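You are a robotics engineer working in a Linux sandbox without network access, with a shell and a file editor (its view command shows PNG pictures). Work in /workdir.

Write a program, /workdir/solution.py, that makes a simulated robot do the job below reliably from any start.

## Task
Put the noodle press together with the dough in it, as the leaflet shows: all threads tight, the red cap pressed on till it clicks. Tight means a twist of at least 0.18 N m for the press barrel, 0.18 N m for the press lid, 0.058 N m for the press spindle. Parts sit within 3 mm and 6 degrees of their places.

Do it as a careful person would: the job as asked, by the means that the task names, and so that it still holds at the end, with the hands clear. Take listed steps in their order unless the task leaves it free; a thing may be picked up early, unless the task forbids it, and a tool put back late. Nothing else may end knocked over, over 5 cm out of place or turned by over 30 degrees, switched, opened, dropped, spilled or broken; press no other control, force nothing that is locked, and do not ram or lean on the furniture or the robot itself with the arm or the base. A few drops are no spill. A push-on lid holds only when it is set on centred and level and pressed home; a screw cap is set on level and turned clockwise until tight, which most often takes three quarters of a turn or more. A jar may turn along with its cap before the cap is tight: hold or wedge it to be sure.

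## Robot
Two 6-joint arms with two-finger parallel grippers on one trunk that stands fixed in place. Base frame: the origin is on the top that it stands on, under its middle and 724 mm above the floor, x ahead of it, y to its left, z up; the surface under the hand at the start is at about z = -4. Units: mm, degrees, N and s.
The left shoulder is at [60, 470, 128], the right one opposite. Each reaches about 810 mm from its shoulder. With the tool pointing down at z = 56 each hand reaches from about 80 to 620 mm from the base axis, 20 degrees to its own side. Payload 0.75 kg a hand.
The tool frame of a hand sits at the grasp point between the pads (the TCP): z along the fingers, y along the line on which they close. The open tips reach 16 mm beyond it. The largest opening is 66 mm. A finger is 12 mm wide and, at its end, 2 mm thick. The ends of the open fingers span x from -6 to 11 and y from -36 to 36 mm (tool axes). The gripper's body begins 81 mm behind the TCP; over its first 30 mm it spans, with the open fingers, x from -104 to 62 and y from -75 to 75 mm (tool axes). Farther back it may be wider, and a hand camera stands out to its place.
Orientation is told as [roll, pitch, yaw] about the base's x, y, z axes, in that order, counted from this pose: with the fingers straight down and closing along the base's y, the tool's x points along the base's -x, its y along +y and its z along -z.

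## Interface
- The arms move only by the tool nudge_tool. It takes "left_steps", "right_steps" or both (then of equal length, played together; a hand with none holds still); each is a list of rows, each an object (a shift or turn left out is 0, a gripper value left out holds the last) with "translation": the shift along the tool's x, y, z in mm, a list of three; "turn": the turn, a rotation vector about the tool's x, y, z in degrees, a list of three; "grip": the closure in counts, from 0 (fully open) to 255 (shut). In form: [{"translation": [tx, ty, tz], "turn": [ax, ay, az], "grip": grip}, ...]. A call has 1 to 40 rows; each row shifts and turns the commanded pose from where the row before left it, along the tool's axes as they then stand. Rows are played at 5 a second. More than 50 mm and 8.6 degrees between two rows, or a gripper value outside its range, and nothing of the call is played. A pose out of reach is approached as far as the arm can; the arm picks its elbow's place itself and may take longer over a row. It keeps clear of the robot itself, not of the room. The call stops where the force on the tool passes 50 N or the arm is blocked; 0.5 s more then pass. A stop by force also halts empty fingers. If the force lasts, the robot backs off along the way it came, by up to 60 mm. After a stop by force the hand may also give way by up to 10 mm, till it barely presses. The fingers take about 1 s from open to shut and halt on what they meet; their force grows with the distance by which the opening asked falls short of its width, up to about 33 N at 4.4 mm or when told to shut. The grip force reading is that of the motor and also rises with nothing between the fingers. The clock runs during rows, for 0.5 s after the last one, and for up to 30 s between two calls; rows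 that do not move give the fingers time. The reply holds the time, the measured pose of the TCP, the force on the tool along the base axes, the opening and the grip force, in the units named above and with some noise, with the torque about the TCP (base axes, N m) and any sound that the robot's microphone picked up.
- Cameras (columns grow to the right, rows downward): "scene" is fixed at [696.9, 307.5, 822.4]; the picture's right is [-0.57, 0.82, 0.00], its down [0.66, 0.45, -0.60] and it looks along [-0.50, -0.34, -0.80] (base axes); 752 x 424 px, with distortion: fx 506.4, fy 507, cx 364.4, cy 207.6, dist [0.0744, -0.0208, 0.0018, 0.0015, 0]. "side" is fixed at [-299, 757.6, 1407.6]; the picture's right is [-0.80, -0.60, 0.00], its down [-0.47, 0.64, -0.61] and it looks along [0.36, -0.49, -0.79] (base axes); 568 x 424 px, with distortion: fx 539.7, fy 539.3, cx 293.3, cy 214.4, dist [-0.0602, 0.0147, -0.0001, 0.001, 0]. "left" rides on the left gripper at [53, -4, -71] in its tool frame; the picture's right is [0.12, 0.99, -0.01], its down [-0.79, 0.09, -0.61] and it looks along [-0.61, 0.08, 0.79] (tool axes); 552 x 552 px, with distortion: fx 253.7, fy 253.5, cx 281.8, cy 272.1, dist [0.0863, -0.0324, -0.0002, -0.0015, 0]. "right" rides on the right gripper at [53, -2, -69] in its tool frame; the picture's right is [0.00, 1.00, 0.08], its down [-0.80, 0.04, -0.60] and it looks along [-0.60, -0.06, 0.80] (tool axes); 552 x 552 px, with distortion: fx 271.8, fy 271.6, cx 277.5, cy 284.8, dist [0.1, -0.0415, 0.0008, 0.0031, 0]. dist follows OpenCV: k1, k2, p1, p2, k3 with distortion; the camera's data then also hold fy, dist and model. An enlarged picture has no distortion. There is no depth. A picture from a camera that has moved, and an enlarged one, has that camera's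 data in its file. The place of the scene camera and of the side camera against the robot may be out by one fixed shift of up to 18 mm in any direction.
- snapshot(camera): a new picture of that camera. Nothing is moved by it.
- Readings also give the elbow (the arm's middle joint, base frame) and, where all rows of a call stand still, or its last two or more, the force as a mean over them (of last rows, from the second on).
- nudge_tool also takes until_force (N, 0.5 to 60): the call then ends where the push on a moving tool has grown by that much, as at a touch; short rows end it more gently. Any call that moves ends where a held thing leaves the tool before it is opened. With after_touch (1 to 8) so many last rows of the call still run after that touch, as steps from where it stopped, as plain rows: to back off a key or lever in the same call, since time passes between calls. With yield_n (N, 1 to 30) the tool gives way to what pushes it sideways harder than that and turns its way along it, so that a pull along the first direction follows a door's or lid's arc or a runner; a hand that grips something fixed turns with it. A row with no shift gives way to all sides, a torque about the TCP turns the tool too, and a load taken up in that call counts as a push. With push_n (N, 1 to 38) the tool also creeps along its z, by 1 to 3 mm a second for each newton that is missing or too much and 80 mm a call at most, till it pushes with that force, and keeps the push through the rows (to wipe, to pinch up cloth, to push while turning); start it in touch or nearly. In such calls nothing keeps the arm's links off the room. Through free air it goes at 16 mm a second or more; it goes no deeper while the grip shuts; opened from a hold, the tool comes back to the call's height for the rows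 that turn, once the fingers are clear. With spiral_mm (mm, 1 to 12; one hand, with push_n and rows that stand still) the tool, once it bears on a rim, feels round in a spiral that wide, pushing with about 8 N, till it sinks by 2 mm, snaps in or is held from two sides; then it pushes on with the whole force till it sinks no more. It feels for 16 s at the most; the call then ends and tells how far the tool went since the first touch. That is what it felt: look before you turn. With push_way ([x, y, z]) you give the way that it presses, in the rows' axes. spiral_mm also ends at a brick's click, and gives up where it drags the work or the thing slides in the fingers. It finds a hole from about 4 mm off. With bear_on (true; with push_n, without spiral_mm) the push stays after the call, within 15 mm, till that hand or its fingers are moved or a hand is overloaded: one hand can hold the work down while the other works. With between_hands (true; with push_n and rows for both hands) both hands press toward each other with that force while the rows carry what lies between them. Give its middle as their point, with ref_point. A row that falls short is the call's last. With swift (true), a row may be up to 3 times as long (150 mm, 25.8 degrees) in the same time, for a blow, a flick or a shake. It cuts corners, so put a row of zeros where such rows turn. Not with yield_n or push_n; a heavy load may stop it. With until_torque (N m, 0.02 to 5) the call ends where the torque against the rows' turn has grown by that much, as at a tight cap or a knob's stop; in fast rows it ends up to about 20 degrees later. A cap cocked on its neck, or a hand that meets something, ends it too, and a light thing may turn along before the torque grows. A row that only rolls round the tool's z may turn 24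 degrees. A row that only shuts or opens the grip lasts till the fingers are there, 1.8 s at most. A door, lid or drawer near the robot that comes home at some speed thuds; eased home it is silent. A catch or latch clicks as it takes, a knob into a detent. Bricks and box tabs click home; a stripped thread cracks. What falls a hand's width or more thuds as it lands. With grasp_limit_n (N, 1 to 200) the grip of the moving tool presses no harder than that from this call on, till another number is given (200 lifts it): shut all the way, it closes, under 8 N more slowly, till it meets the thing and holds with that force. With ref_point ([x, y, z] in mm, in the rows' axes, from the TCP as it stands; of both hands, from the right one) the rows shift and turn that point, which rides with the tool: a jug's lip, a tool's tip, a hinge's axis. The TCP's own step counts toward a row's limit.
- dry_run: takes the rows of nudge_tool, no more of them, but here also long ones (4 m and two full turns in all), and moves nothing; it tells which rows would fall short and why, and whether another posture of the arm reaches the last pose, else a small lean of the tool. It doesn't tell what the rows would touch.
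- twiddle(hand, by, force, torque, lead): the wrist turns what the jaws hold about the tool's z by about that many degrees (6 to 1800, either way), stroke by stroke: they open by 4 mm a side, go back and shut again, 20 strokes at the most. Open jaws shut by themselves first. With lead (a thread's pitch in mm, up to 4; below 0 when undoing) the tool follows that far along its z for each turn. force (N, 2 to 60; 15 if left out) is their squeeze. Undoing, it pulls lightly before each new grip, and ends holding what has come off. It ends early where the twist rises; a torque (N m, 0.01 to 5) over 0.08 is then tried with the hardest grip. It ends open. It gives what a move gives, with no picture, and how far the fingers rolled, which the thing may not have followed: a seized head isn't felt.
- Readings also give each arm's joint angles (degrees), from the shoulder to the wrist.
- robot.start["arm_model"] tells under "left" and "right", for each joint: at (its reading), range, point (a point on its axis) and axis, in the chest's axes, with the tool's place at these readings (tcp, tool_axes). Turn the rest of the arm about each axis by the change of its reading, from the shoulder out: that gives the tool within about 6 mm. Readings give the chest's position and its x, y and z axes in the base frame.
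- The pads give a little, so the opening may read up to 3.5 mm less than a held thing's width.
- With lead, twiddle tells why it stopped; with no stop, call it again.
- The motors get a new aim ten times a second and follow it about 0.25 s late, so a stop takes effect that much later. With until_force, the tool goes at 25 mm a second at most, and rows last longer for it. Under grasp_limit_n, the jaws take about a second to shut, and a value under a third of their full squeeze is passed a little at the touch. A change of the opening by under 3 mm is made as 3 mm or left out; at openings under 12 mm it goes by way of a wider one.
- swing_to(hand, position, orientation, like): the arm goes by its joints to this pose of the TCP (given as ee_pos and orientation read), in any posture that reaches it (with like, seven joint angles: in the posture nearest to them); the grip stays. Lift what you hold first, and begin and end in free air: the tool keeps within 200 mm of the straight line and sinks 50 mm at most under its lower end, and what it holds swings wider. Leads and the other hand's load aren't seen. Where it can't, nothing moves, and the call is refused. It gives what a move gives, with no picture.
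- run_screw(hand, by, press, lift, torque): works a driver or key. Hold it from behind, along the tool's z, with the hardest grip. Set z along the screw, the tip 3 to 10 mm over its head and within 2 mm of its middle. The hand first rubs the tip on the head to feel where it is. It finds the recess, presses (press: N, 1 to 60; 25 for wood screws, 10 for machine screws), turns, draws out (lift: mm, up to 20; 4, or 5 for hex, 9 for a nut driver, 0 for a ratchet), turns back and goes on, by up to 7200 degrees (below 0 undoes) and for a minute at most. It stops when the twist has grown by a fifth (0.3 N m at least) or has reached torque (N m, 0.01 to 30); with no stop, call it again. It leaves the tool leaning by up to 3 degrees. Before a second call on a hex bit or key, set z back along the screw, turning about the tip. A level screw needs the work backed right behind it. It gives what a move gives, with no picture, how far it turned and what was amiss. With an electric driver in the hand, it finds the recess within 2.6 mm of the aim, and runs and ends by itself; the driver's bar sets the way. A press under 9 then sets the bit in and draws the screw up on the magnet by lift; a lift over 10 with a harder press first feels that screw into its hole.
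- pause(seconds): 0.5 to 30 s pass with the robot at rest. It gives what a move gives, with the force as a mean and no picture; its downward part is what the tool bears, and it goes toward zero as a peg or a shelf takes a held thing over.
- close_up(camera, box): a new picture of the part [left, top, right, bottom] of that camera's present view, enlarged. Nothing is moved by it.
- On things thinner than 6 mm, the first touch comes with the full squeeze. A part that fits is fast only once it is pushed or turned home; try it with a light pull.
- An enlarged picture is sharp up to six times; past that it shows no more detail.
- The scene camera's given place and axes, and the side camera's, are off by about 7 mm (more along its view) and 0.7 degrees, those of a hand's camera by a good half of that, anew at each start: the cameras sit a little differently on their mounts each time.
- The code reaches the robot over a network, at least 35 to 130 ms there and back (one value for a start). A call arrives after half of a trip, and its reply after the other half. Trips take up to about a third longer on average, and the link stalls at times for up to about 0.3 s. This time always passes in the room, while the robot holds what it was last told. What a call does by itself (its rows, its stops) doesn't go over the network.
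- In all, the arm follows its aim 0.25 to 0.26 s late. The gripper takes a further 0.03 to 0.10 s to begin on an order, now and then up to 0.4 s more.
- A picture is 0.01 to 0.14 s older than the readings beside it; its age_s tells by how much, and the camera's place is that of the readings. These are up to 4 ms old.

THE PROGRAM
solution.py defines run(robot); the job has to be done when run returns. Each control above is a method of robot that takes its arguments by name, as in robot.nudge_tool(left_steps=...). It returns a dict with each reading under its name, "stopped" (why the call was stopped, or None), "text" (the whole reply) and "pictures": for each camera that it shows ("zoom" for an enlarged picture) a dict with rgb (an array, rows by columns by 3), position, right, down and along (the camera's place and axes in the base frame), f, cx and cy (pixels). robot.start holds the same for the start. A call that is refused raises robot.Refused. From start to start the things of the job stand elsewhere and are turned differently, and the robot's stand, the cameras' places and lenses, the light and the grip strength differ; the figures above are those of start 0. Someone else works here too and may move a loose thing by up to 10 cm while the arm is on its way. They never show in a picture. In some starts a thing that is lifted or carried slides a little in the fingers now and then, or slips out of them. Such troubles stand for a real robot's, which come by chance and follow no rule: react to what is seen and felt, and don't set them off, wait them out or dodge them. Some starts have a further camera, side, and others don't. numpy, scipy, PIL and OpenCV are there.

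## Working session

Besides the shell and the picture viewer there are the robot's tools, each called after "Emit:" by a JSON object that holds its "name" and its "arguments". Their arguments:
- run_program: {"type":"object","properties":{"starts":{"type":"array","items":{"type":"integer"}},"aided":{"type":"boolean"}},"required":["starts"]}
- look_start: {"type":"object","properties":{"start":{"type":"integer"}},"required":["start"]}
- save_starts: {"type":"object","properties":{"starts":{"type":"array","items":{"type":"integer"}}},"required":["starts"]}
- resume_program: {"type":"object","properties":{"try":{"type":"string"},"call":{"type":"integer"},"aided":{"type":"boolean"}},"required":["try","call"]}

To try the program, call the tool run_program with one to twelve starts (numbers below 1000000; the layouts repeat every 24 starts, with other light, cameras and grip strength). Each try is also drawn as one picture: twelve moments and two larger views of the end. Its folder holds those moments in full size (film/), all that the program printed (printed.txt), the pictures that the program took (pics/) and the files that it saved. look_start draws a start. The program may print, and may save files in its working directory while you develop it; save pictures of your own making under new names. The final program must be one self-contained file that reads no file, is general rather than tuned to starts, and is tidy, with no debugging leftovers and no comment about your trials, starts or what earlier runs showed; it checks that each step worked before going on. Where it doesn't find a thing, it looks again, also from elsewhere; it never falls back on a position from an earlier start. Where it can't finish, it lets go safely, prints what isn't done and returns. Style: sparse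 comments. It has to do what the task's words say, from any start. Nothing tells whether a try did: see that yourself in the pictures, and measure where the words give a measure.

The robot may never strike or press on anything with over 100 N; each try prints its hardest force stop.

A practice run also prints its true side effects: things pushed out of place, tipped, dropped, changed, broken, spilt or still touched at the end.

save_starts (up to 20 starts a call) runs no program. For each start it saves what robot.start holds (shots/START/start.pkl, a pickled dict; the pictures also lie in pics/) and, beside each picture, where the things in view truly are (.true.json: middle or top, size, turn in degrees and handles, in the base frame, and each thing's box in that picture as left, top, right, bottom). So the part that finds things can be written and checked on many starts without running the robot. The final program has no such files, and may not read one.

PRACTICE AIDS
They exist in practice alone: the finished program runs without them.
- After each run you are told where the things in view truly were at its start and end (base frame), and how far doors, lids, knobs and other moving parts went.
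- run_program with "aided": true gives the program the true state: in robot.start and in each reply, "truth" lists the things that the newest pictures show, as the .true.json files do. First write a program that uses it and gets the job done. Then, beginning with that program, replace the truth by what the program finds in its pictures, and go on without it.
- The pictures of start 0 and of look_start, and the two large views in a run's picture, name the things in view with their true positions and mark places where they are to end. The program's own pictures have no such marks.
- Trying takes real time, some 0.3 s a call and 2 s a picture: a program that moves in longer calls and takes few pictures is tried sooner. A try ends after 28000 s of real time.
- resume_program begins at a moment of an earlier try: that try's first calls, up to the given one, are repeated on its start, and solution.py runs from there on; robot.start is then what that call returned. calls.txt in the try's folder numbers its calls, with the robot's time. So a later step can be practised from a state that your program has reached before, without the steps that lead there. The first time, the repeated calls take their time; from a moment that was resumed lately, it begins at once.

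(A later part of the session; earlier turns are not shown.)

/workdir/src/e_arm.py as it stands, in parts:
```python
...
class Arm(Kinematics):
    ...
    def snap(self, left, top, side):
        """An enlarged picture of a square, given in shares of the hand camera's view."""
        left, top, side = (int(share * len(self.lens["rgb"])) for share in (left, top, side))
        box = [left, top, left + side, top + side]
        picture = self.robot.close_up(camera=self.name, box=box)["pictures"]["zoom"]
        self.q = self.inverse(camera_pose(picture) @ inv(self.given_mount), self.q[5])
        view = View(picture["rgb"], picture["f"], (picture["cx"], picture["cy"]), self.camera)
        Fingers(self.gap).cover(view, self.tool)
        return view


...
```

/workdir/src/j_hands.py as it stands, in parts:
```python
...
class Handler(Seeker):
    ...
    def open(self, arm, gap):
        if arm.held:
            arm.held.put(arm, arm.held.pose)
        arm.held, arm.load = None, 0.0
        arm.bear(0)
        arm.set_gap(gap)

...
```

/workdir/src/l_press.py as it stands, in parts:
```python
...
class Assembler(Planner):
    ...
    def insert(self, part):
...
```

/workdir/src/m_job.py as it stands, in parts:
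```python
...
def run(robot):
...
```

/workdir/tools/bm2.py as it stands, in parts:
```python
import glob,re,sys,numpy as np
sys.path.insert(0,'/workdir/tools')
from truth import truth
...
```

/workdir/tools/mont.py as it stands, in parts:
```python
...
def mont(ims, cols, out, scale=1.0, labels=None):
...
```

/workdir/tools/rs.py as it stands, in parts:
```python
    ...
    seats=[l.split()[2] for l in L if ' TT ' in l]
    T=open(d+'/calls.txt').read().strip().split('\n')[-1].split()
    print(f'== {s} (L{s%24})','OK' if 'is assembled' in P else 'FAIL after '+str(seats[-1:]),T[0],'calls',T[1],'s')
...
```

```bash
cd /workdir && cat src/g_world.py src/k_plan.py src/i_seek.py; cat build.sh; ls src
```

```text
# ---------------------------------------------------------------- the parts and the room between them

TIP = np.array([3.0, 0.0, 15.0])
REST = np.radians([-8, -15, 100, 0, 95, 0])


class Part:
    """A part is held where it is width wide, with the fingertips at the height tips.

    Coming down on the press it first meets it at the height entry, and it ends at the height seat.
    """

    def __init__(self, name, solids, tips, width, entry, seat, mass, force=200, twist=0.0):
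        self.name, self.solids, self.tips, self.width = name, solids, tips, width
        self.entry, self.seat, self.mass, self.force, self.twist = entry, seat, mass, force, twist
        self.hull = [(s.place, s.a[:, 0].max() * (1.3 if isinstance(s, Square) else 1), *np.sort(s.a[:, 1])[[0, -1]])
                     for s in solids]
        self.cloud = np.vstack([carry(place, ring(radius, z, 10)) for place, radius, low, high in self.hull
                                for z in np.linspace(low, high, 2 + int((high - low) / 30))])
        self.radius, self.height = np.hypot(*self.cloud.T[:2]).max(), self.cloud[:, 2].max()
        self.rise = self.height - tips + 25
        self.anchor, self.base, self.moves = None, None, 0
        self.lost, self.fallen, self.misses = True, False, []

    def miss(self):
        """Note that the part is not where it was thought to be."""
        self.lost = self.fallen = True
        self.misses.append(self.pose[:3, 3])

    def put(self, arm, pose, held=False):
        """Note the pose relative to the arm, so that it gains from later calibration."""
        self.anchor, self.base = (arm, None if held else arm.q, arm.load, rigid(inv(arm.tool) @ pose)), None

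    def attach(self, base, relative):
        self.base = base, relative

    @property
    def pose(self):
        if self.base:
            return self.base[0].pose @ self.base[1]
        arm, q, load, relative = self.anchor
        return (arm.tool if q is None else arm.true_pose(q, load)) @ relative


def ring(radius, z, count):
    angles = np.arange(count) * 2 * math.pi / count
    return np.c_[radius * np.cos(angles), radius * np.sin(angles), np.full(count, z)]


def block(xs, ys, zs):
    return np.stack(np.meshgrid(xs, ys, zs), -1).reshape(-1, 3).astype(float)


def finger_cloud(gap):
    slices = [block(np.linspace(-1.5 - 0.37 * d, 9 + 0.2 * d, 3), gap / 2 + np.linspace(0, 2 + 0.44 * d, 2), [15.5 - d])
              for d in (0, 8, 18, 30, 45, 60, 78)]
    return np.vstack([points * [1, side, 1] for points in slices for side in (-1, 1)])


PALM = np.vstack([block(np.linspace(-40, 62, 6), np.linspace(-75, 75, 9), [-81, -111]),
                  block([-104, -83, -62], np.linspace(-40, 40, 5), [-81, -111, -140]),
                  block([-45, 0, 45], [-45, 0, 45], [-140, -170, -200]),
                  block([42, 66], [-14, 14], [-68])])


def hull_distance(points, hull):
    """The least distance from the points to cylinders, each given as frame, radius, low and high end."""
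    least = math.inf
    for place, radius, low, high in hull:
        x, y, z = carry(inv(place), points).T
        out, along = np.hypot(x, y) - radius, np.maximum(low - z, z - high)
        least = min(least, np.where((out > 0) & (along > 0), np.hypot(out, along), np.maximum(out, along)).min())
    return least


class Bench:
    """Where everything is, and how the arms get about between the things."""

    def __init__(self, robot):
        self.arms = self.left, self.right = [Arm(robot, "left"), Arm(robot, "right")]
        self.calibration = Calibration(self.arms)
        self.parts = [Part("stand", STAND, 65.5, 52.6, 0, 0, 0.25),
                      Part("die", DIE, 4.5, 45.8, 74, 70, 0.05),
                      Part("barrel", BARREL, 73, 54, 74, 62, 0.12, twist=0.18),
                      Part("dough", DOUGH, 36, 39, 157, 80, 0.06, force=3),
                      Part("piston", PISTON, 15.5, 14, 157, 131, 0.02),
                      Part("lid", LID, 20, 26, 157, 145, 0.06, twist=0.18),
                      Part("spindle", SPINDLE, 55, 21.8, 175, 157, 0.05, twist=0.058),
                      Part("handle", HANDLE, 3.5, 20.8, 248, 224, 0.05),
                      Part("cap", CAP, 4, 20, 248, 238, 0.0)]
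        (self.stand, self.die, self.barrel, self.dough, self.piston, self.lid, self.spindle, self.handle,
         self.cap) = self.parts
        self.marks = [self.stand, self.die, self.piston, self.lid]
        self.press, self.fixtures = [self.stand], []
        self.board = shift(318, -28)

    @property
    def scale(self):
        return self.calibration.scale

    @property
    def level(self):
        return self.calibration.board

    def body(self, part, pose=None):
        return Body(part.solids, part.pose if pose is None else pose, self.scale)

    def cloud(self, part, pose=None):
        return carry(part.pose if pose is None else pose, part.cloud * self.scale)

    def middle(self, part, pose=None):
        return carry(part.pose if pose is None else pose, Z * part.height * self.scale / 2)

    def inset(self, points):
        """How far the points lie inside the board's edge."""
        return (BOARD[:2] * self.scale - abs(carry(inv(self.board), points)[..., :2])).min(-1)

    def grounded(self, points):
        """The points of the board, or of the table beside it, that lie under these."""
        return points * [1, 1, 0] + Z * (self.level - BOARD[2] * (self.inset(points) < -5))[..., None]

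    def on_press(self, part):
        if part.lost or part is self.stand:
            return not part.lost and len(self.press) > 1
        middle = self.middle(part)
        return bool(self.stand.anchor) and apart(middle, self.stand.pose[:3, 3]) < 40 and middle[2] > self.level + 55

    def hull(self, part, pose=None):
        pose, s = part.pose if pose is None else pose, self.scale
        if part is self.handle and part in self.press:
            return [(pose, 66 * s, -part.seat * s, part.height * s)]
        legs = [(pose, 66 * s, 0, 42 * s), (pose, 50 * s, 0, 54 * s)] * (part is self.stand)
        return [(pose @ frame(m, m[:3, 3] * s), r * s, low * s, high * s) for m, r, low, high in part.hull] + legs

    def others(self, *but):
        return [part for part in self.parts if part.anchor and part not in but]

    def known(self, *but):
        return [part for part in self.others(*but) if not (self.stand if part in self.press else part).lost]

    def neighbours(self, part, within):
        """The loose parts near this one, the nearest first."""
        gaps = {other: apart(self.middle(other), self.middle(part)) for other in self.known(part, *self.press)}
        return sorted((other for other in gaps if gaps[other] < within), key=gaps.get)

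    def obstacles(self, *but):
        robot = [(shift(), 50, 0, 600)] + [(shift(*arm.shoulder), 105, -200, 25) for arm in self.arms]
        return robot + [cylinder for part in self.others(*but) for cylinder in self.hull(part)]

    def clearance(self, points, obstacles):
        """The least distance from the points to the obstacles and to the leaflet, which leans behind the board."""
        x, y, z = carry(inv(self.board), points).T
        leaflet = np.maximum(0.9 * (170 * self.scale - x) + 0.43 * z, abs(y) - 250)
        return min(hull_distance(points, obstacles), leaflet.min())

    def arm_cloud(self, arm, q, hand):
        origins = arm.forward(q)[2]
        forearm = np.linspace(origins[2], origins[4], 8)[2:, None] + 32 * np.array([X, -X, Y, -Y, -Z])
        return np.vstack([carry(arm.true_pose(q, arm.load), hand), *forearm])

    def hand_cloud(self, arm):
        held = [carry(inv(arm.tool), self.cloud(arm.held))] if arm.held else []
        return np.vstack([PALM, finger_cloud(arm.gap), *held])

    def raised(self, arm, q, hand, floor):
        """Joints with the hand lifted above floor, and drawn in so that the elbow stays bent."""
        pose = arm.forward(q)[0]
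        far = max(576, length(carry(pose, -LINKS[5]) - arm.shoulder))
        pose[2, 3] += max(0, floor - carry(pose, hand)[:, 2].min())
        wrist = carry(pose, -LINKS[5]) - arm.shoulder
        pose[:2, 3] -= unit(wrist[:2]) * max(0, length(wrist[:2]) - math.sqrt(max(far ** 2 - wrist[2] ** 2, 9e4)))
        return np.clip(arm.inverse(pose, q[5]), JOINT_LOW, JOINT_HIGH)

    def room(self, arm, path):
        hand = self.hand_cloud(arm)
        points = np.vstack([self.arm_cloud(arm, q, hand) for q in path])
        return min(self.clearance(points, self.obstacles(arm.held)), points[:, 2].min() - self.level)

    def way_up(self, arm, q):
        """The roomiest way from these joints to above everything, turning waist and wrist on the way."""
        hand, ways = self.hand_cloud(arm), []
        for waist, roll, low in itertools.product((0, -0.07, 0.07, -0.2, 0.2, -0.4, 0.4), (0, -1, 1), (70, 160)):
            aside = q + [waist, 0, 0, 0, 0, roll]
            legs = (q, 70), (aside, low), (aside, 280)
            stops = [q] + [self.raised(arm, at, hand, self.level + floor) for at, floor in legs]
            ways.append((min(self.room(arm, dense(stops)), 25) - 5 * abs(waist) - abs(roll), stops))
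        return best_of(ways)[1]

    def travel(self, arm, goal):
        """Go to these joints by the lowest way that leaves room."""
        hand, ends, ways = self.hand_cloud(arm), (arm.q, goal), []
        wanted = min(25, self.room(arm, ends) - 2)
        far = np.linalg.norm(carry(arm.tool, hand) - carry(arm.true_pose(goal), hand), axis=1).min() > 60
        for floor in (0, 70, 115, 150, 190, 230, 280)[2 * far:]:
            path = dense([arm.q, *[self.raised(arm, q, hand, self.level + floor) for q in ends], goal])
            ways.append((self.room(arm, path), path))
            if ways[-1][0] >= wanted:
                break
        else:
            path = dense(self.way_up(arm, arm.q) + self.way_up(arm, goal)[::-1])
            ways.append((self.room(arm, path), path))
        clear, path = best_of(ways)
        if clear < min(wanted - 3, 3):
            arm.dead_ends.append(arm.true_pose(goal)[:3, 3])
            raise Trouble(f"the {arm.name} arm has no free way")
        arm.follow(path, 28 if arm.held else 40)

    def park(self, arm):
        rest = REST * [arm.side, 1, 1, 1, 1, 1]
        if abs(arm.q - rest).max() > 0.1:
            self.travel(arm, rest)


# ---------------------------------------------------------------- making room

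# The width of each part where it is taken when it lies, and the heights along its axis that will do.
WAISTS = {"die": (45.8, 5), "barrel": (54, 50, 60, 72), "dough": (39, 25), "piston": (45.8, 6), "lid": (62, 8),
          "spindle": (21.8, 61), "cap": (20, 6)}


class Planner(Handler):
    """Chooses a site where the right hand reaches the press's top, and brings the parts within that hand's reach."""

    site = None

    def spots(self, inset, near, far):
        spots = carry(self.board, block(np.arange(-170, 171, 10), np.arange(-410, 411, 10), [self.level]))
        reach = apart(spots, self.right.shoulder)
        return spots[(self.inset(spots) > inset) & (reach > near) & (reach < far)]

    def berth(self, part):
        """How far from the press's axis the part has to be for the hand to get at it."""
        return {self.cap: 150, self.spindle: 125, self.handle: 125}.get(part, 112)

    def beside_track(self, points, sites):
        """How far the points stay from the stand's rim as it slides to each of the sites."""
        start = self.stand.pose[:2, 3]
        points, way = points[:, :2] - start, sites[..., None, :2] - start
        share = np.clip((points * way).sum(-1) / np.maximum((way ** 2).sum(-1), 1), 0, 1)
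        return np.where(share > 0, apart(points, share[..., None] * way) - self.stand.radius * self.scale, math.inf)

    def leeway(self, part, sites):
        points = self.cloud(part)
        nearest = np.minimum(apart(sites[..., None, :], points) - self.stand.radius * self.scale,
                             self.beside_track(points, sites)).min(-1)
        return np.minimum(apart(sites, self.middle(part)) - self.berth(part), nearest - 14)

    def choose_site(self):
        sites = self.spots(76 * self.scale, 330, 456)
        marks = -0.2 * sites[:, 1] - 0.3 * np.maximum(apart(sites, self.right.shoulder) - 430, 0)
        for points in self.fixtures:
            marks += 30 * np.minimum(self.beside_track(points, sites).min(-1) - 5, 0)
        for part in self.others(*self.press):
            leeway = self.leeway(part, sites)
            marks += np.minimum(leeway, 20) / 2 - (leeway < 6) * (500 if part in (self.spindle, self.handle) else 100)
        self.site = sites[np.argmax(marks)]

    def free_spots(self, part):
        """Marks and places for standing the part, first those where the right hand can take it."""
        radius = part.radius * self.scale
        spots = self.spots(radius + 10, 280, 900)
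        reach = apart(spots, self.right.shoulder)
        room = np.minimum(15 + apart(spots, self.site) - max(self.berth(part), radius + 90),
                          self.beside_track(spots, self.site) - radius).clip(max=55)
        for points in [self.cloud(other) for other in self.others(part)] + self.fixtures:
            room = np.minimum(room, apart(spots[:, None], points).min(1) - radius)
        marks = (room + np.minimum(self.inset(spots) - radius, 40)) / 5 - 0.008 * apart(spots, self.middle(part))
        marks -= np.clip(0.06 * (reach - 480), 0, 8 if tilt_of(part.pose) > 30 else 30)
        found = []
        for k in np.argsort(-marks):
            if room[k] > 22:
                found.append((marks[k], spots[k]))
                room[apart(spots, spots[k]) < 28] = 0
        return found

    def handlings(self, part):
        """Worths, holds, and the tilts at which to leave the part; one handling turns it by a right angle at most."""
        tilt = tilt_of(part.pose)
        if tilt < 30:
            return [(-0.25 * abs(lean), Hold(part.tips + abs(lean) / 20, part.width, lean), 0)
                    for lean in (-45, -32, -20, 20, 32, 45)] + [(0, self.usual_hold(part), 0)]
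        width, *heights = WAISTS.get(part.name, (0,))
        return [(-0.7 * end - 0.15 * abs(lean - 30 * (end < tilt)) - 0.2 * (height - heights[0]),
                 Hold(height, width, way * (tilt - lean), min(10, width / 5, height / 2)), end)
                for height in heights for lean in (-15, 0, 12, 22, 31, 39, 48) for way in (-1, 1)
                for end in (max(0, tilt - 87) if height < 40 or tilt > 100 else 0, tilt)]

    def best_place(self, arm, part, hold, tilt, spots, least=-1000.0):
        best = least, None
        for worth, spot in spots:
            if worth + EASIEST - 3 > best[0] and apart(spot, arm.shoulder) < 600 + 3 * abs(abs(hold.tilt) - tilt):
                ease, pose = self.placing(arm, part, hold, spot, tilt)
                if ease > 1:
                    later = self.placing(self.right, part, self.usual_hold(part), spot, 0)[0] if tilt < 30 else 20
< truncated 78 characters >rm.shoulder) - 560, 0)
                    best = best_of([best, (worth + ease, pose)])
        return best

    def plan(self, part, spots):
        """The best arm, hold and new pose for moving the part to one of the spots."""
        options, best = [], (-1000.0,)
        for arm, (worth, hold, tilt) in itertools.product(self.arms, self.handlings(part)):
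            hands = [self.hand_at(self.rest(part, each), hold) for each in (tilt_of(self.resting(part)), tilt)]
            if all(carry(h, PALM)[:, 2].min() > 10 and carry(h, finger_cloud(0))[:, 2].min() > 1 for h in hands):
                ease = self.grasps(arm, part, hold)[0]
                options += [(worth + ease - 30 / ease, arm, hold, tilt)] if ease > 0.5 else []
        for worth, arm, hold, tilt in sorted(options, key=lambda option: -option[0]):
            mark, pose = self.best_place(arm, part, hold, tilt, spots, best[0] - worth + 2)
            if pose is not None:
                best = worth + mark, arm, hold, pose
        return best[1:]

    def move(self, part, inspected=False):
        """Move the part to a free spot or, if a neighbour hems it in, move that."""
        for thing in [part] * (part is not self.stand) + self.neighbours(part, 130) * inspected:
            plan = self.plan(thing, [(worth, spot) for worth, spot in self.free_spots(thing)
                                     if thing is part or apart(spot, self.middle(part)) > 135])
            if plan:
                arm, hold, pose = plan
                self.take(arm, thing, hold)
                return self.set_down(arm, pose)
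        if inspected:
            raise Trouble(f"there is no way to move the {part.name}")
        self.inspect(part)
        self.move(part, inspected=True)

    def put_away(self, arm):
        spots = [(worth, spot) for worth, spot in self.free_spots(arm.held) if apart(spot, self.middle(arm.held)) > 70]
        for tilt in (0, max(0, abs(self.hold.tilt) - 38)):
            pose = self.best_place(arm, arm.held, self.hold, tilt, spots)[1]
            if pose is not None:
                return self.set_down(arm, pose)
        raise Trouble(f"there is no room to set the {arm.held.name} down")

    def bring(self, part):
        """Move the part till it stands upright where the right hand can take it."""
        for _ in range(6):
            if tilt_of(part.pose) < 30 and self.grasps(self.right, part, self.usual_hold(part))[0] > 2:
                return
            self.move(part)
        raise Trouble(f"the {part.name} could not be brought within reach")

    def track(self, arm, hand):
        """The poses of a hand that draws the stand to its site without rolling the wrist."""
        start = self.stand.pose[:3, 3]
        return [shift(*spot) @ turn(Z, heading(spot - arm.shoulder) - heading(start - arm.shoulder)) @ shift(*-start)
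                @ hand for spot in np.linspace(start, [*self.site[:2], start[2]], 12)]

    def slide_stand(self):
        """The stand is too heavy to carry, so it is drawn over the board, as far as one hand can take it."""
        options = []
        for arm, (worth, hold, _) in itertools.product(self.arms, self.handlings(self.stand)):
            hand = self.hand_at(self.grasp_frame(self.stand), hold, self.grasps(arm, self.stand, hold)[1])
            ease = np.minimum.accumulate(self.ease(arm, self.stand, hold, self.track(arm, hand)))
            steps = int((ease > 1).sum())
            options.append((30 * steps + worth + ease[steps - 1], arm, hold, steps))
        _, arm, hold, steps = best_of(options)
        if steps < 3:
            return self.move(self.stand)
        self.grasp(arm, self.stand, hold)
        arm.follow([arm.joints_for(pose) for pose in self.track(arm, arm.tool)[:steps]], 7, free=False)
        self.let_go(arm, WIDEST)
        self.check_press(arm)

    def place_stand(self):
        """Stand the barrel up before it can roll, clear the way, and bring the stand to its site."""
        for _ in range(12):
            self.choose_site()
            fixed = min(self.leeway(part, self.middle(self.stand)) for part in (self.spindle, self.handle))
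            if 300 < apart(self.middle(self.stand), self.right.shoulder) < 468 and (
                    fixed > -5 or apart(self.middle(self.stand), self.site) < 20):
                self.site = self.stand.pose[:3, 3]
            crowding = [part for part in self.others(*self.press, self.spindle, self.handle)
                        if self.leeway(part, self.site) < 0]
            if lying(self.barrel.pose) and not self.barrel.lost:
                self.move(self.barrel)
            elif crowding:
                self.move(crowding[0])
            elif apart(self.stand.pose[:3, 3], self.site) > 1:
                self.slide_stand()
            else:
                return
        raise Trouble("there is no room to build the press")


# ---------------------------------------------------------------- searching

# In the order of the search: the part's redness, blueness and brightness against the wood, as logarithms,
# and the least mark for a find.
LOOKS = {"cap": (0.61, 0.05, -0.7, 0.35), "die": (0.03, -0.42, -0.04, 0.5), "stand": (-0.13, 0.25, -0.05, 0.4),
         "piston": (-0.15, 0.29, 0.3, 0.5), "lid": (-0.08, 0.08, -0.12, 0.48), "dough": (-0.1, 0.07, 0.2, 0.6),
         "barrel": (-0.11, 0.23, -0.02, 0.47), "handle": (-0.09, 0.2, -0.56, 0.42),
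         "spindle": (-0.08, 0.18, -0.26, 0.35)}
STEEL_MIRRORING_WOOD = (-0.055, 0.12, -0.3)
# Where the left hand looks from (x, y, z, outward lean, yaw); the right one mirrors it.
LOOKOUTS = [(243, 200, 310, 0, 0), (450, 220, 300, 14, 180), (330, 200, 310, 0, -70), (300, 330, 310, 0, 70),
            (170, 230, 290, -20, 0)]


def skin(solids, count=48):
    """Points spread evenly over the solids' faces."""
    faces = [(solid, i) for solid in solids for i in range(len(solid.a))]
    area = np.cumsum([0] + [length(solid.d[i]) * (solid.a[i, 0] + solid.d[i, 0] / 2) for solid, i in faces])
    points = []
    for k, u in enumerate(np.interp((np.arange(count) + 0.5) / count * area[-1], area, range(len(area)))):
        solid, i = faces[int(u)]
        r, z = solid.a[i] + u % 1 * solid.d[i]
        points.append(carry(solid.place @ turn(Z, 137.5 * k), [r, 0, z]))
    return np.array(points)


class Seeker(Watcher):
    """Searches the board and the table round it for the parts."""

    def look_out(self, arm, x, y, z, lean, yaw):
        pose = shift(x, y * arm.side, z) @ turn(Y, -lean) @ turn(Z, yaw * arm.side) @ frame(DOWN)
        goal = np.clip(arm.joints_for(pose, 0), JOINT_LOW, JOINT_HIGH)
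        if arm.held or self.clearance(self.arm_cloud(arm, goal, self.hand_cloud(arm)), self.obstacles()) < 20:
            return []
        self.travel(arm, goal)
        if arm.gap < WIDEST - 4:
            arm.set_gap(WIDEST)
        return [(arm, arm.q, arm.snap(left, 0, 0.62)) for left in (0, 0.38)]

    def find_board(self, views):
        corners = np.array([[1, 1, 0], [-1, 1, 0], [-1, -1, 0], [1, -1, 0], [1, 1, 0]]) * BOARD * self.scale
        rim = np.vstack([np.linspace(a, b, 25) for a, b in zip(corners, corners[1:])]) + Z * self.level
        ways = np.repeat(unit(np.diff(corners, axis=0)), 25, axis=0)
        for reach, sigma in ((120, 5), (24, 2)):
            shifts, found = level_grid(reach, reach / 14), []
            for yaw in np.linspace(-0.1, 0.1, 13) * reach:
                pose = self.board @ turn(Z, yaw)
                points, tangents = carry(pose, rim), ways @ pose[:3, :3].T
                marks = sum(v.likeness(points + shifts[:, None], v.normals(points, tangents), sigma) for v in views)
                found.append((marks.max(), shift(*shifts[np.argmax(marks)]) @ pose))
            self.board = best_of(found)[1]

    def tints(self, view):
        """The view's colours against the wood, with the parts already found left out."""
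        red, green, blue = np.moveaxis(np.log(view.rgb.astype(np.float32) + 10), 2, 0)
        tints, free = np.dstack([red - green, blue - green, green]), view.free.copy()
        for part in self.known():
            cv2.fillConvexPoly(free, cv2.convexHull(np.int32(view.project(self.cloud(part)).clip(-9e3, 9e3))), 0)
        wood = carry(self.board, block(np.linspace(-130, 130, 30), np.linspace(-350, 350, 60), [self.level]))
        wood = lookup(tints, view.project(wood[view.shows(wood)]))
        return (tints - np.median(wood, axis=0)) * free[..., None] if len(wood) > 50 else 0 * tints

    def finds(self, view, part, rests):
        """Marks and poses for the places where the view has the part's colour and something of its outline."""
        tints, points = self.tints(view), skin(part.solids) * self.scale
        usual = np.array(STEEL_MIRRORING_WOOD if part is self.barrel and not lying(rests[0]) else LOOKS[part.name][:3])

        def oddness(places):
            tint = lookup(tints, view.project(places)).mean(-2)
            spread = ([0.025, 0.04, 0.11] + abs(usual) * [0.1, 0.2, 0.05]) * ([1.2, 1.2, 2] if part.fallen else 1)
            return np.linalg.norm((tint - usual) / spread, axis=-1)

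        def mark(body):
            hidden = 1 - view.shows(self.cloud(part, body.pose)).mean()
            alike = agreement(view, [body], np.zeros((1, 3)), 1.0)[0]
            return alike - 0.08 * oddness(carry(body.pose, points)) - hidden

        spots = block(np.arange(-320, 300 if part.fallen else 185, 5), np.arange(-560, 560, 5), [0])
        spots = self.grounded(carry(self.board, spots[(spots[:, 0] < 175) | (abs(spots[:, 1]) > 230)]))
        spots = spots[view.shows(spots) & (np.linalg.norm((spots - view.eye)[:, :2], axis=1) < 420)]
        striking = cv2.dilate(np.linalg.norm(tints * [3, 3, 1], axis=2), np.ones((5, 5))) > 0.25
        spots = spots[lookup(striking, view.project(spots + Z * 10)) | (len(rests) == 1)]
        odd, rough = np.array([oddness(spots[:, None] + carry(pose, points[::2])) for pose in rests]), []
        while len(rough) < 25 and odd.size and odd.min() < 6:
            best = np.argmin(odd.min(0))
            guesses = [[self.body(part, shift(*spots[best]) @ rests[k])] for k in np.argsort(odd[:, best])[:2]]
            rough += likeliest(view, guesses, level_grid(14, 2))
            odd[:, np.linalg.norm(spots - spots[best], axis=1) < 18] = math.inf
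        for body in sorted(rough, key=mark)[-3:]:
            spot = shift(*self.grounded(self.middle(part, body.pose)))
            guesses = [spot @ pose for pose in rests]
            fit = self.match(view, part, guesses, level_grid(12, 2), [2, 2, 5, 0.03, 0.03, 0.06])
            sunk = max(0, spot[2, 3] - self.cloud(part, fit.pose)[:, 2].min() - 600 * self.doubt)
            ray = spot[:3, 3] - view.eye
            yield (fit.support + mark(fit.bodies[0])) / 2, shift(*ray * sunk / ray[2]) @ fit.pose

    def unlikeliness(self, part, pose):
        """What speaks against a find, such as another part's place or one that was tried in vain."""
        middle = self.middle(part, pose)
        taken = any(apart(middle, self.middle(other)) < 25 for other in self.known(part))
        drawn = self.clearance(middle[None], self.obstacles(*self.parts)) < 0
        tried = sum(apart(pose[:3, 3], at) < 25 for at in part.misses)
        beside, capsized = self.inset(middle) < -15, tilt_of(pose) > 170
        return 0.3 * taken + 0.3 * drawn + 0.1 * tried + 0.06 * beside + 0.05 * capsized

    def find(self, part, shots):
        """Look for the part resting as it last did or, if it may have fallen, in any way it can."""
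        tilts = sorted(TILTS[part.name], key=lambda tilt: abs(tilt - tilt_of(part.pose)) if part.anchor else 0)
        found = [(mark - self.unlikeliness(part, pose), pose, arm, q) for tilt in (tilts if part.fallen else tilts[:1])
                 for arm, q, view in shots for mark, pose in self.finds(view, part, self.rests(part, tilt))]
        if found and best_of(found)[0] > LOOKS[part.name][3]:
            _, pose, arm, q = best_of(found)
            part.anchor, part.lost, part.moves = (arm, q, 0.0, inv(arm.true_pose(q)) @ pose), False, part.moves + 1

    def survey(self, with_board=False):
        """Find all loose parts anew, looking from more places for as long as one is missing."""
        loose, all_shots = [getattr(self, name) for name in LOOKS], []
        loose = [part for part in loose if part not in (self.left.held, self.right.held, *self.press[1:])
                 and not self.on_press(part)]
        for part in loose:
            part.lost = True
        for places in (LOOKOUTS[:2], LOOKOUTS[2:3], LOOKOUTS[3:]):
            if any(part.lost for part in loose):
                shots = [shot for arm in self.arms for place in places for shot in self.look_out(arm, *place)]
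                if with_board and not all_shots:
                    self.find_board([view for *_, view in shots])
                all_shots += shots
                for part in sorted(loose, key=lambda each: each.fallen):
                    if part.lost:
                        self.find(part, shots)
        for part in loose:
            if part.lost and not part.fallen:
                part.fallen = True
                self.find(part, all_shots)

    def inspect(self, part):
        """Take a closer look at the part with the nearer arm."""
        arm = min(self.arms, key=lambda each: apart(each.shoulder, self.middle(part)))
        self.park(self.arms[arm is self.left])
        found = self.vantages(arm, part)
        if found:
            self.travel(arm, found[len(found) // 2])
            if not self.locate(arm, part, 25):
                part.miss()
                raise Trouble(f"the {part.name} is not where it was")

    def orbit(self, arm):
        """Look at the nearest parts from several sides, which tells the arm's errors."""
        marks = sorted((part for part in self.marks if not part.lost),
                       key=lambda part: apart(part.pose[:3, 3], arm.shoulder) - 300 * (part is self.stand))
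        self.park(self.arms[arm is self.left])
        for part in marks[:3]:
            found = self.vantages(arm, part)
            if found and self.calibration.count(arm) < 6:
                for k in np.linspace(0, len(found) - 1, 6 if self.calibration.count(arm) < 3 else 4)[1:-1]:
                    self.travel(arm, found[round(k)])
                    self.locate(arm, part, 45)
        self.park(arm)
#!/bin/bash
# build.sh [experiment] : with an argument, appends the dev instrumentation and the experiment
cd /workdir; if [ -n "$1" ]; then cat src/[a-w]_*.py src/x_dev.py src/$1.py > solution.py; else cat src/[a-w]_*.py > solution.py; fi; python -c "compile(open('solution.py').read(),'s','exec')"
a_base.py
b_shapes.py
c_parts.py
d_fit.py
e_arm.py
f_calib.py
g_world.py
h_sight.py
i_seek.py
j_hands.py
k_plan.py
l_press.py
m_job.py
x0.py
x1.py
x10.py
x11.py
x12.py
x13.py
x14.py
x15.py
x16.py
x17.py
x2.py
x3.py
x4.py
x5.py
x6.py
x7.py
x8.py
x9.py
x_dev.py
xx.py
```

```bash
cd /workdir && cat tools/mont.py; P=runs/040_start152/pics; python - <<'E'
import cv2,numpy as np
P='/workdir/runs/040_start152/pics/'
ids=[495,497,504,506,507,514,515,520,521,564,565,606]
ims=[]
for i in ids:
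    im=cv2.imread(P+f'{i}_zoom.png'); im=cv2.resize(im,(400,400)); cv2.putText(im,str(i),(5,20),0,0.7,(0,0,255),2); ims.append(im)
cv2.imwrite('/workdir/v/m152.png',np.vstack([np.hstack(ims[k:k+4]) for k in (0,4,8)]))
E
```

```text
import sys, cv2, numpy as np
def mont(ims, cols, out, scale=1.0, labels=None):
    ims=[cv2.imread(i) if isinstance(i,str) else i for i in ims]
    if scale!=1: ims=[cv2.resize(i,None,fx=scale,fy=scale,interpolation=cv2.INTER_AREA if scale<1 else cv2.INTER_CUBIC) for i in ims]
    h=max(i.shape[0] for i in ims); w=max(i.shape[1] for i in ims)
    rows=(len(ims)+cols-1)//cols
    M=np.zeros((rows*h,cols*w,3),np.uint8)
    for k,i in enumerate(ims):
        r,c=divmod(k,cols); M[r*h:r*h+i.shape[0],c*w:c*w+i.shape[1]]=i
        if labels: cv2.putText(M,str(labels[k]),(c*w+4,r*h+16),0,0.5,(0,255,255),1)
    cv2.imwrite(out,M)
if __name__=='__main__':
    out,cols,scale=sys.argv[1],int(sys.argv[2]),float(sys.argv[3])
    fs=sys.argv[4:]
    mont(fs,cols,out,scale,['/'.join(f.split('/')[-3:]) for f in fs])[ WARN:0@0.015] global loadsave.cpp:275 findDecoder imread_('/workdir/runs/040_start152/pics/495_zoom.png'): can't open/read file: check file path/integrity
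Traceback (most recent call last):
  File "<stdin>", line 6, in <module>
cv2.error: OpenCV(4.12.0) /io/opencv/modules/imgproc/src/resize.cpp:4208: error: (-215:Assertion failed) !ssize.empty() in function 'resize'
```

View /workdir/v/m152.png

```text
The path /workdir/v/m152.png does not exist. Please provide a valid path.
```

```bash
cd /workdir && ls runs/040_start152/pics/*.png | sed 's/.*\///; s/_zoom.png//' | awk '$1>440 && $1<620' | tr '\n' ' '; cat runs/040_start152/pics/$(ls runs/040_start152/pics | grep json | tail -1)
```

```text
462 463 466 471 473 474 480 481 488 497 505 513 522 536 537 540 542 549 551 552 560 561 566 567 578 579 581 582 585 586 588 589 592 593 595 596 598 599 601 602 604 605 607 608 611 612 {"position": [334.9, -169.1, 363.0], "right": [-0.7354, 0.6773, -0.0222], "down": [0.5558, 0.6215, 0.552], "along": [0.3877, 0.3936, -0.8336], "f": 1062.9, "cx": 231.1, "cy": 611.0, "age_s": 0.048}
```

```bash
cd /workdir && cat > tools/cp.py <<'E'
"""cp.py RUN from to : montage of the close-ups of these calls"""
import sys,glob,cv2,os
sys.path.insert(0,'/workdir/tools')
from mont import mont
def pics(run):
    d='/workdir/runs/'+run.replace('_','_start')
    calls=[int(l.split()[0]) for l in open(d+'/calls.txt') if 'close_up' in l]
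    fs=sorted(glob.glob(d+'/pics/*_zoom.png'),key=lambda f:int(os.path.basename(f).split('_')[0]))
    print(len(calls),len(fs))
    return dict(zip(calls,fs))
if __name__=='__main__':
    p=pics(sys.argv[1]); a,b=map(int,sys.argv[2:4])
    ks=[k for k in p if a<=k<=b]+list(map(int,sys.argv[4:]))
    mont([cv2.resize(cv2.imread(p[k]),(400,400)) for k in ks],4,'/workdir/v/cp.png',1,[f'{k} {os.path.basename(p[k])}' for k in ks])
E
python tools/cp.py 040_152 495 521 564 565 606
```

```text
386 386
```

View /workdir/v/cp.png

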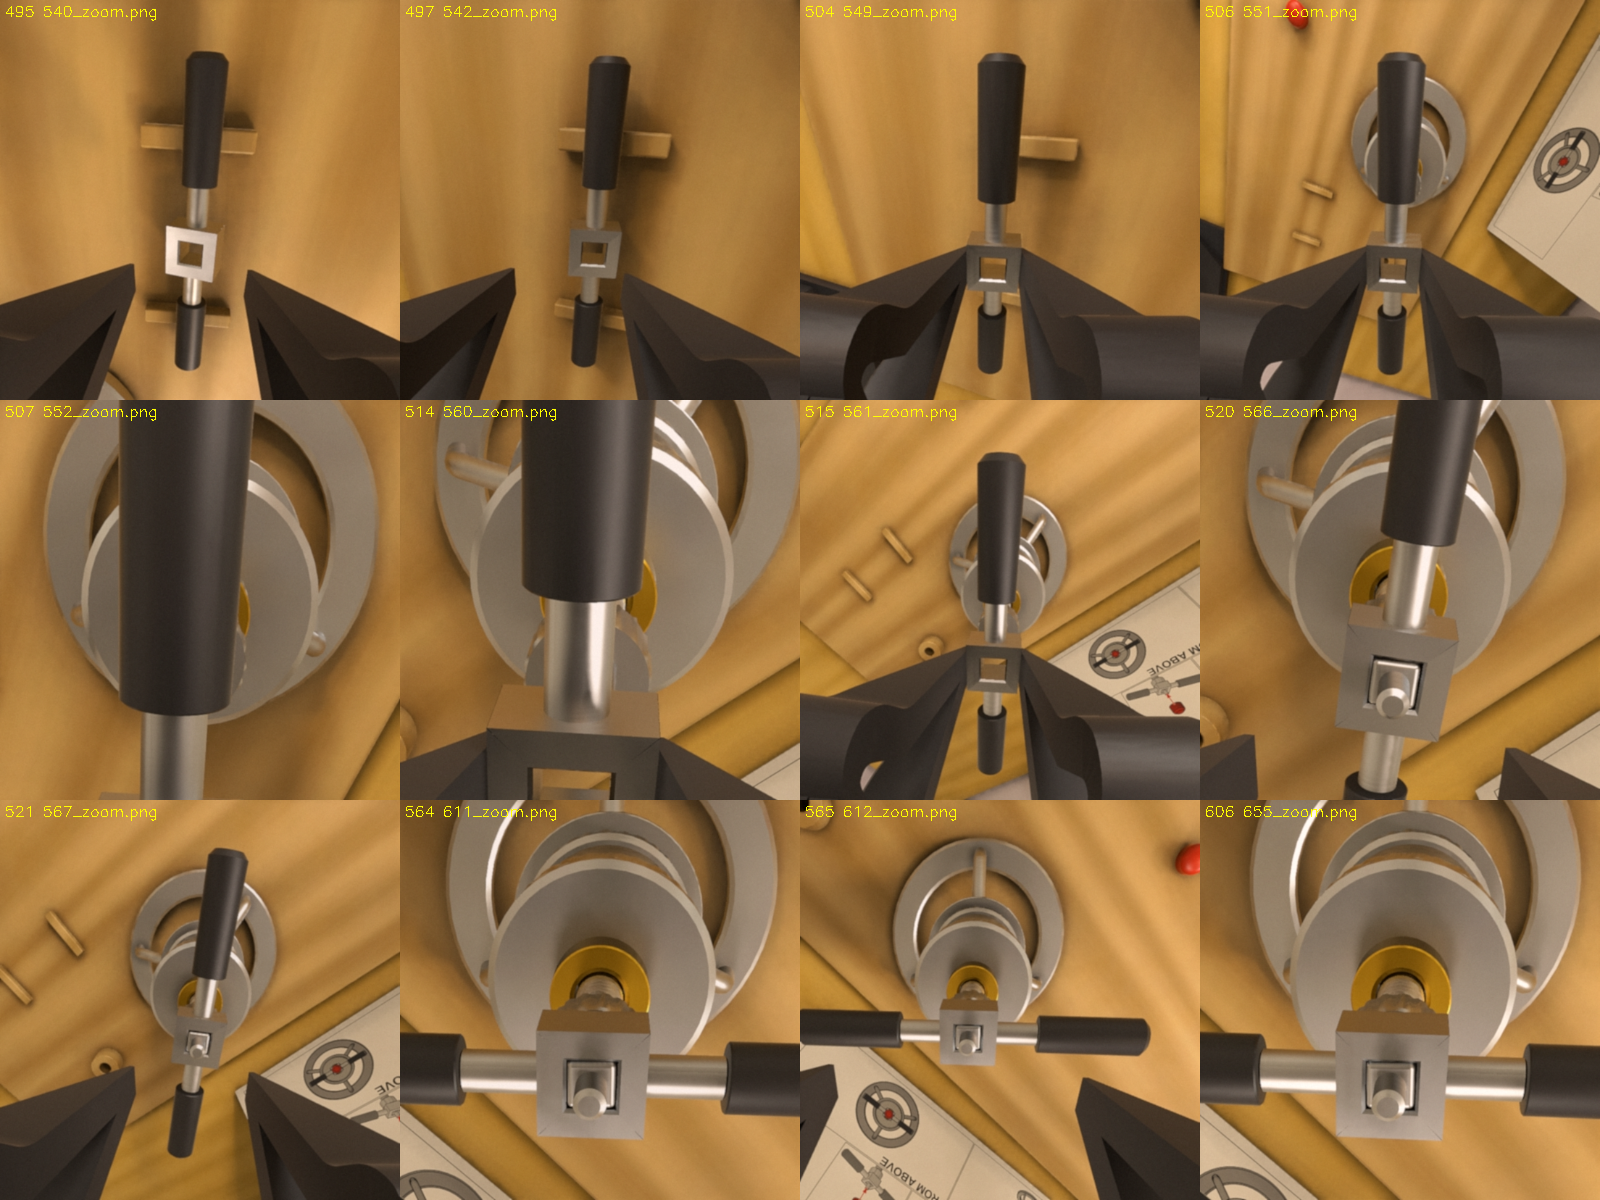

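```bash
cd /workdir && cat src/x_dev.py | head -150; for d in runs/03[4-9]_*; do [ -f $d/log.txt ] && echo $d $(grep -i "locate" $d/log.txt | grep handle | tail -1 | cut -c1-200); done | head -40
```

```text
# ---- dev instrumentation
import pickle,time,os,functools,traceback
np.set_printoptions(precision=2,suppress=True,linewidth=200)
LOG=open('log.txt','w'); FITS=open('fits.pkl','wb'); DEPTH=[0]; CALLS=[0]; NP=[0]; W=[None]; TRUTH={}; T0=time.time()
def log(*a): print(f'[{CALLS[0]}]'+' '*DEPTH[0],*a,file=LOG,flush=True)
def show(x):
    if isinstance(x,(Part,Arm)): return x.name
    if isinstance(x,np.ndarray) and x.shape==(4,4): return f'<{x[:3,3].round(1)} z{(x[:2,2]*57.3).round(1)} h{heading(x[:3,0]):.0f}>'
    if isinstance(x,(float,np.floating)): return f'{x:.2f}'
    if isinstance(x,(tuple,list)): return '('+','.join(show(y) for y in x[:6])+')'
    return str(x)[:70]
def trace(cls,*names):
    for n in names:
        if not hasattr(cls,n): continue
        def mk(f,n):
            def g(self,*a,**k):
                log(n,*map(show,a)); DEPTH[0]+=1
                try: r=f(self,*a,**k)
                except Trouble as e: log('!!',e); raise
                finally: DEPTH[0]-=1
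                if r is not None: log(' ->',n,show(r))
                return r
            return g
        setattr(cls,n,mk(getattr(cls,n),n))
class Spy:
    def __init__(self,r): self.r=r; self.start=r.start; self.Refused=r.Refused; self.see(r.start)
    def see(self,x):
        for t in x.get('truth') or []:
            o=TRUTH.get(t['name']); TRUTH[t['name']]=t
            if o and t['name']!='napkin' and (length(np.subtract(o['centre'],t['centre']))>1.5 or abs(wrapped(o['yaw']-t['yaw']))>2 or abs(o['tilt']-t['tilt'])>1): log('TRUE',t['name'].split()[-1],t['centre'],t['yaw'],t['tilt'],{k:v for k,v in t.items() if k not in('name','centre','size','yaw','tilt','foot_top_z','box')} or '')
    def __getattr__(self,n):
        def f(**k):
            x=getattr(self.r,n)(**k); CALLS[0]+=1; self.see(x)
            extra=[l for l in x['text'].split('\n') if l and not l.startswith(('left_','right_','t:','chest','hardest','stops so','left joints','right joints'))] if n not in('close_up','snapshot') else []
            if extra: log('##',n,' | '.join(extra))
            return x
        return f
def true(name): return [t for n,t in TRUTH.items() if name in n][0]
def overlay(view,bodies,others,tag):
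    im=np.ascontiguousarray(((view.rgb[:,:,::-1]/255.)**.8*255).astype(np.uint8))
    for b in bodies:
        for u in outline(view,b,[o for o in [*bodies,*others] if o is not b],9)[1]: cv2.circle(im,tuple(np.rint(u*16).astype(int).tolist()),15,(0,255,0),-1,cv2.LINE_AA,4)
    im=im[::-1,::-1].copy(); cv2.putText(im,f'{CALLS[0]} {tag}',(4,540),0,.7,(0,255,255),2); NP[0]+=1
    cv2.imwrite(f'o{CALLS[0]:04d}.jpg',im,[1,85])
_fr=fit_rigid
def fit_rigid(views,bodies,centre,spread,others=()):
    f=_fr(views,bodies,centre,spread,others)
    v=views[-1]; nm=lambda b:([k for k,x in globals().items() if x is b.solids] or ['?'])[0]
    pickle.dump(dict(call=CALLS[0],jpg=cv2.imencode('.jpg',v.rgb[:,:,::-1],[1,97])[1],free=cv2.imencode('.png',v.free)[1],f=v.f,c=v.centre,pose=v.pose,support=f.support,centre=centre,spread=spread,
        first=[(nm(b),b.pose,b.scale) for b in bodies],bodies=[(nm(b),b.pose,b.scale) for b in f.bodies],others=[(nm(b),b.pose,b.scale) for b in others]),FITS); FITS.flush()
    log(f'fit s={f.support:.2f} n={f.count}',f.x*np.repeat([1,57.3],3),show(f.bodies[-1].pose)); overlay(views[-1],f.bodies,others,f'{f.support:.2f}')
    return f
_settle=Arm.settle
def settle(self,goal,point,*a,**k):
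    n=CALLS[0]; r=_settle(self,goal,point,*a,**k); log('settle',r,CALLS[0]-n,self.miss(goal,point)*np.repeat([1,57.3],3)); return r
Arm.settle=settle
def state(a): r=a.reply; return f"{show(a.tool)} F{r.get(a.name+'_mean force',r[a.name+'_contact_force'])} M{r[a.name+'_moment']} gap {a.gap} {r[a.name+'_gripper_force']}N"
_glide=Arm.glide
def glide(self,goal,*a,**k):
    _glide(self,goal,*a,**k); log('glide miss',self.miss(goal,TIP)[:3],state(self))
Arm.glide=glide
_sg=Arm.set_gap
def set_gap(self,*a,**k): _sg(self,*a,**k); log('gap',show(a),state(self))
Arm.set_gap=set_gap
_mh=Watcher.measure_held
def mh(self,arm,*a):
    r=_mh(self,arm,*a); log('held',r,arm.held and show(inv(arm.tool)@arm.held.pose)); return r
Watcher.measure_held=mh
def save(w,tag):
    d=dict(w={k:v for k,v in vars(w).items() if isinstance(v,(np.ndarray,float,int)) or k=='fixtures'},press=[p.name for p in w.press],
      arms=[{k:(v.name if isinstance(v,Part) else v) for k,v in vars(a).items() if k not in('robot','reply')} for a in w.arms],
      parts=[({k:v for k,v in vars(p).items() if k in('moves','lost','fallen','misses')},p.anchor and (p.anchor[0].name,*p.anchor[1:])) for p in w.parts],bases=[p.base and p.base[1] for p in w.parts],
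      cal=([(s[0].name,*s[1:]) for s in w.calibration.sightings],w.calibration.scale,w.calibration.board),start={k:v for k,v in START[0].items() if k!='pictures'})
    pickle.dump(d,open(f'state_{tag}.pkl','wb')); log('SAVED',tag,'call',CALLS[0],'real',round(time.time()-T0))
START=[None]
def load(cls,robot,path):
    d=pickle.load(open(path,'rb')); robot.start=START[0]=dict(d['start'],pictures={a['name']:a['lens'] for a in d['arms']}); w=cls(robot)
    vars(w).update(d['w']); w.press=[getattr(w,n) for n in d['press']]
    for a,v in zip(w.arms,d['arms']): vars(a).update(v); a.held=a.held and getattr(w,a.held)
    for p,(v,an) in zip(w.parts,d['parts']): vars(p).update(v); p.anchor=an and (getattr(w,an[0]),*an[1:])
    for p,b in zip(w.parts,d.get('bases',[])): p.base=None if b is None else (w.stand,b)
    c=w.calibration; c.sightings=[(getattr(w,s[0]),*s[1:]) for s in d['cal'][0]]; c.scale,c.board=d['cal'][1:]
    return w
trace(Job,'take','slide_stand','push_cap','set_down','let_go','locate','locate_press','offer','regrip','screw','tighten','seated','survey','orbit','fit','move','come_clear','insert','press_home','look_on_press','place_stand')
def rep(w,k):
    a=w.right; log(k,'q5 %.1f lag %.2f z %.1f'%(np.degrees(a.q[5]),np.degrees(a.aim[5]-a.q[5]),a.tool[2,3]),a.reply['right_contact_force'],a.reply['right_moment'][2],a.reply['t'],round(time.time()-T0))
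def tr(w,*ps):
    w.right.robot.snapshot(camera='scene'); s=true('stand')
    for p in ps: t=true(p.name); log('TT',p.name,'off',np.subtract(t['centre'],s['centre'])[:2],'tilt',t['tilt'],'dz %.1f'%(t['foot_top_z'][0]-s['foot_top_z'][0]-p.seat*true('board')['size'][0]/820),'stand',s['centre'],s['yaw'])
def after(cls,n,h):
    f=getattr(cls,n)
    def g(self,*a,**k): r=f(self,*a,**k); h(self,*a); return r
    setattr(cls,n,g)
after(Job,'twist',lambda w,*a:rep(w,'twist'))
after(Job,'join',lambda w,p:(tr(w,p),save(w,p.name)))
after(Job,'prepare',lambda w:(log('scale %.3f %.3f level %.1f'%(w.scale,true('board')['size'][0]/820,w.level),true('stand')['foot_top_z'],show(w.board)),save(w,'ready')))
def seat(self,part,*a):
    miss = self.middle(part) - self.middle(part, self.stand.pose @ shift(z=part.seat * self.scale)); ray = unit(self.middle(part) - self.right.camera[:3, 3])
    log('SEAT', part.name, miss, 'across %.2f along %.2f tilt %.1f' % (length(np.cross(miss, ray)), miss @ ray, tilt_of(part.pose)))
after(Job,'seated',seat)
after(Job,'choose_site',lambda w:log('site',w.site))
_find=Seeker.find
def find(w,p,shots):
    global fit_rigid
    keep,fit_rigid=fit_rigid,_fr; F=[]; f0=w.finds; w.finds=lambda *a:[F.append(x) or x for x in f0(*a)]
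    try: _find(w,p,shots)
    finally: fit_rigid=keep; del w.finds
    t=true(p.name); e=lambda x:apart(w.middle(p,x[1]),t['centre'])
    log('find',p.name,'LOST' if p.lost else (w.middle(p)-t['centre']).round(),'' if p.lost else 'tilt %.0f/%s'%(tilt_of(p.pose),t['tilt']),'marks %.2f %.2f'%tuple(max([x[0] for x in F if (e(x)<40)==k] or [0]) for k in(1,0)),round(time.time()-T0))
Seeker.find=find
_run=run
def run(robot):
    START[0]=robot.start
    try: _run(Spy(robot))
    except Exception: log(traceback.format_exc()); print(traceback.format_exc()[-400:])
    print('calls',CALLS[0],'real',round(time.time()-T0))
trace(Job,'off_centre','unscrew','put_away')
after(Job,'off_centre',lambda w,p:tr(w,p))
runs/034_start118 [686] locate right handle 8
runs/034_start123 [746] locate right handle 8
runs/034_start124 [551] locate right handle 8
runs/034_start125 [651] locate right handle 8
runs/034_start126 [720] locate right handle 8
runs/034_start127 [498] locate right handle 8
runs/034_start128 [798] locate right handle 8
runs/034_start129 [513] locate right handle 8
runs/038_start131 [501] locate right handle 8
runs/038_start132 [538] locate right handle 8
runs/038_start133 [640] locate right handle 8
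runs/038_start134 [645] locate right handle 8
runs/038_start135 [521] locate right handle 8
runs/038_start136 [513] locate right handle 8
runs/038_start137 [560] locate right handle 8
runs/038_start148 [576] locate right handle 8
runs/039_start138 [701] locate right handle 8
runs/039_start139 [503] locate right handle 8
runs/039_start140 [879] locate right handle 8
runs/039_start141 [682] locate right handle 8
runs/039_start142 [509] locate right handle 8
runs/039_start143 [572] locate right handle 8
runs/039_start144 [442] locate right handle 8
runs/039_start145 [556] locate right handle 8
```

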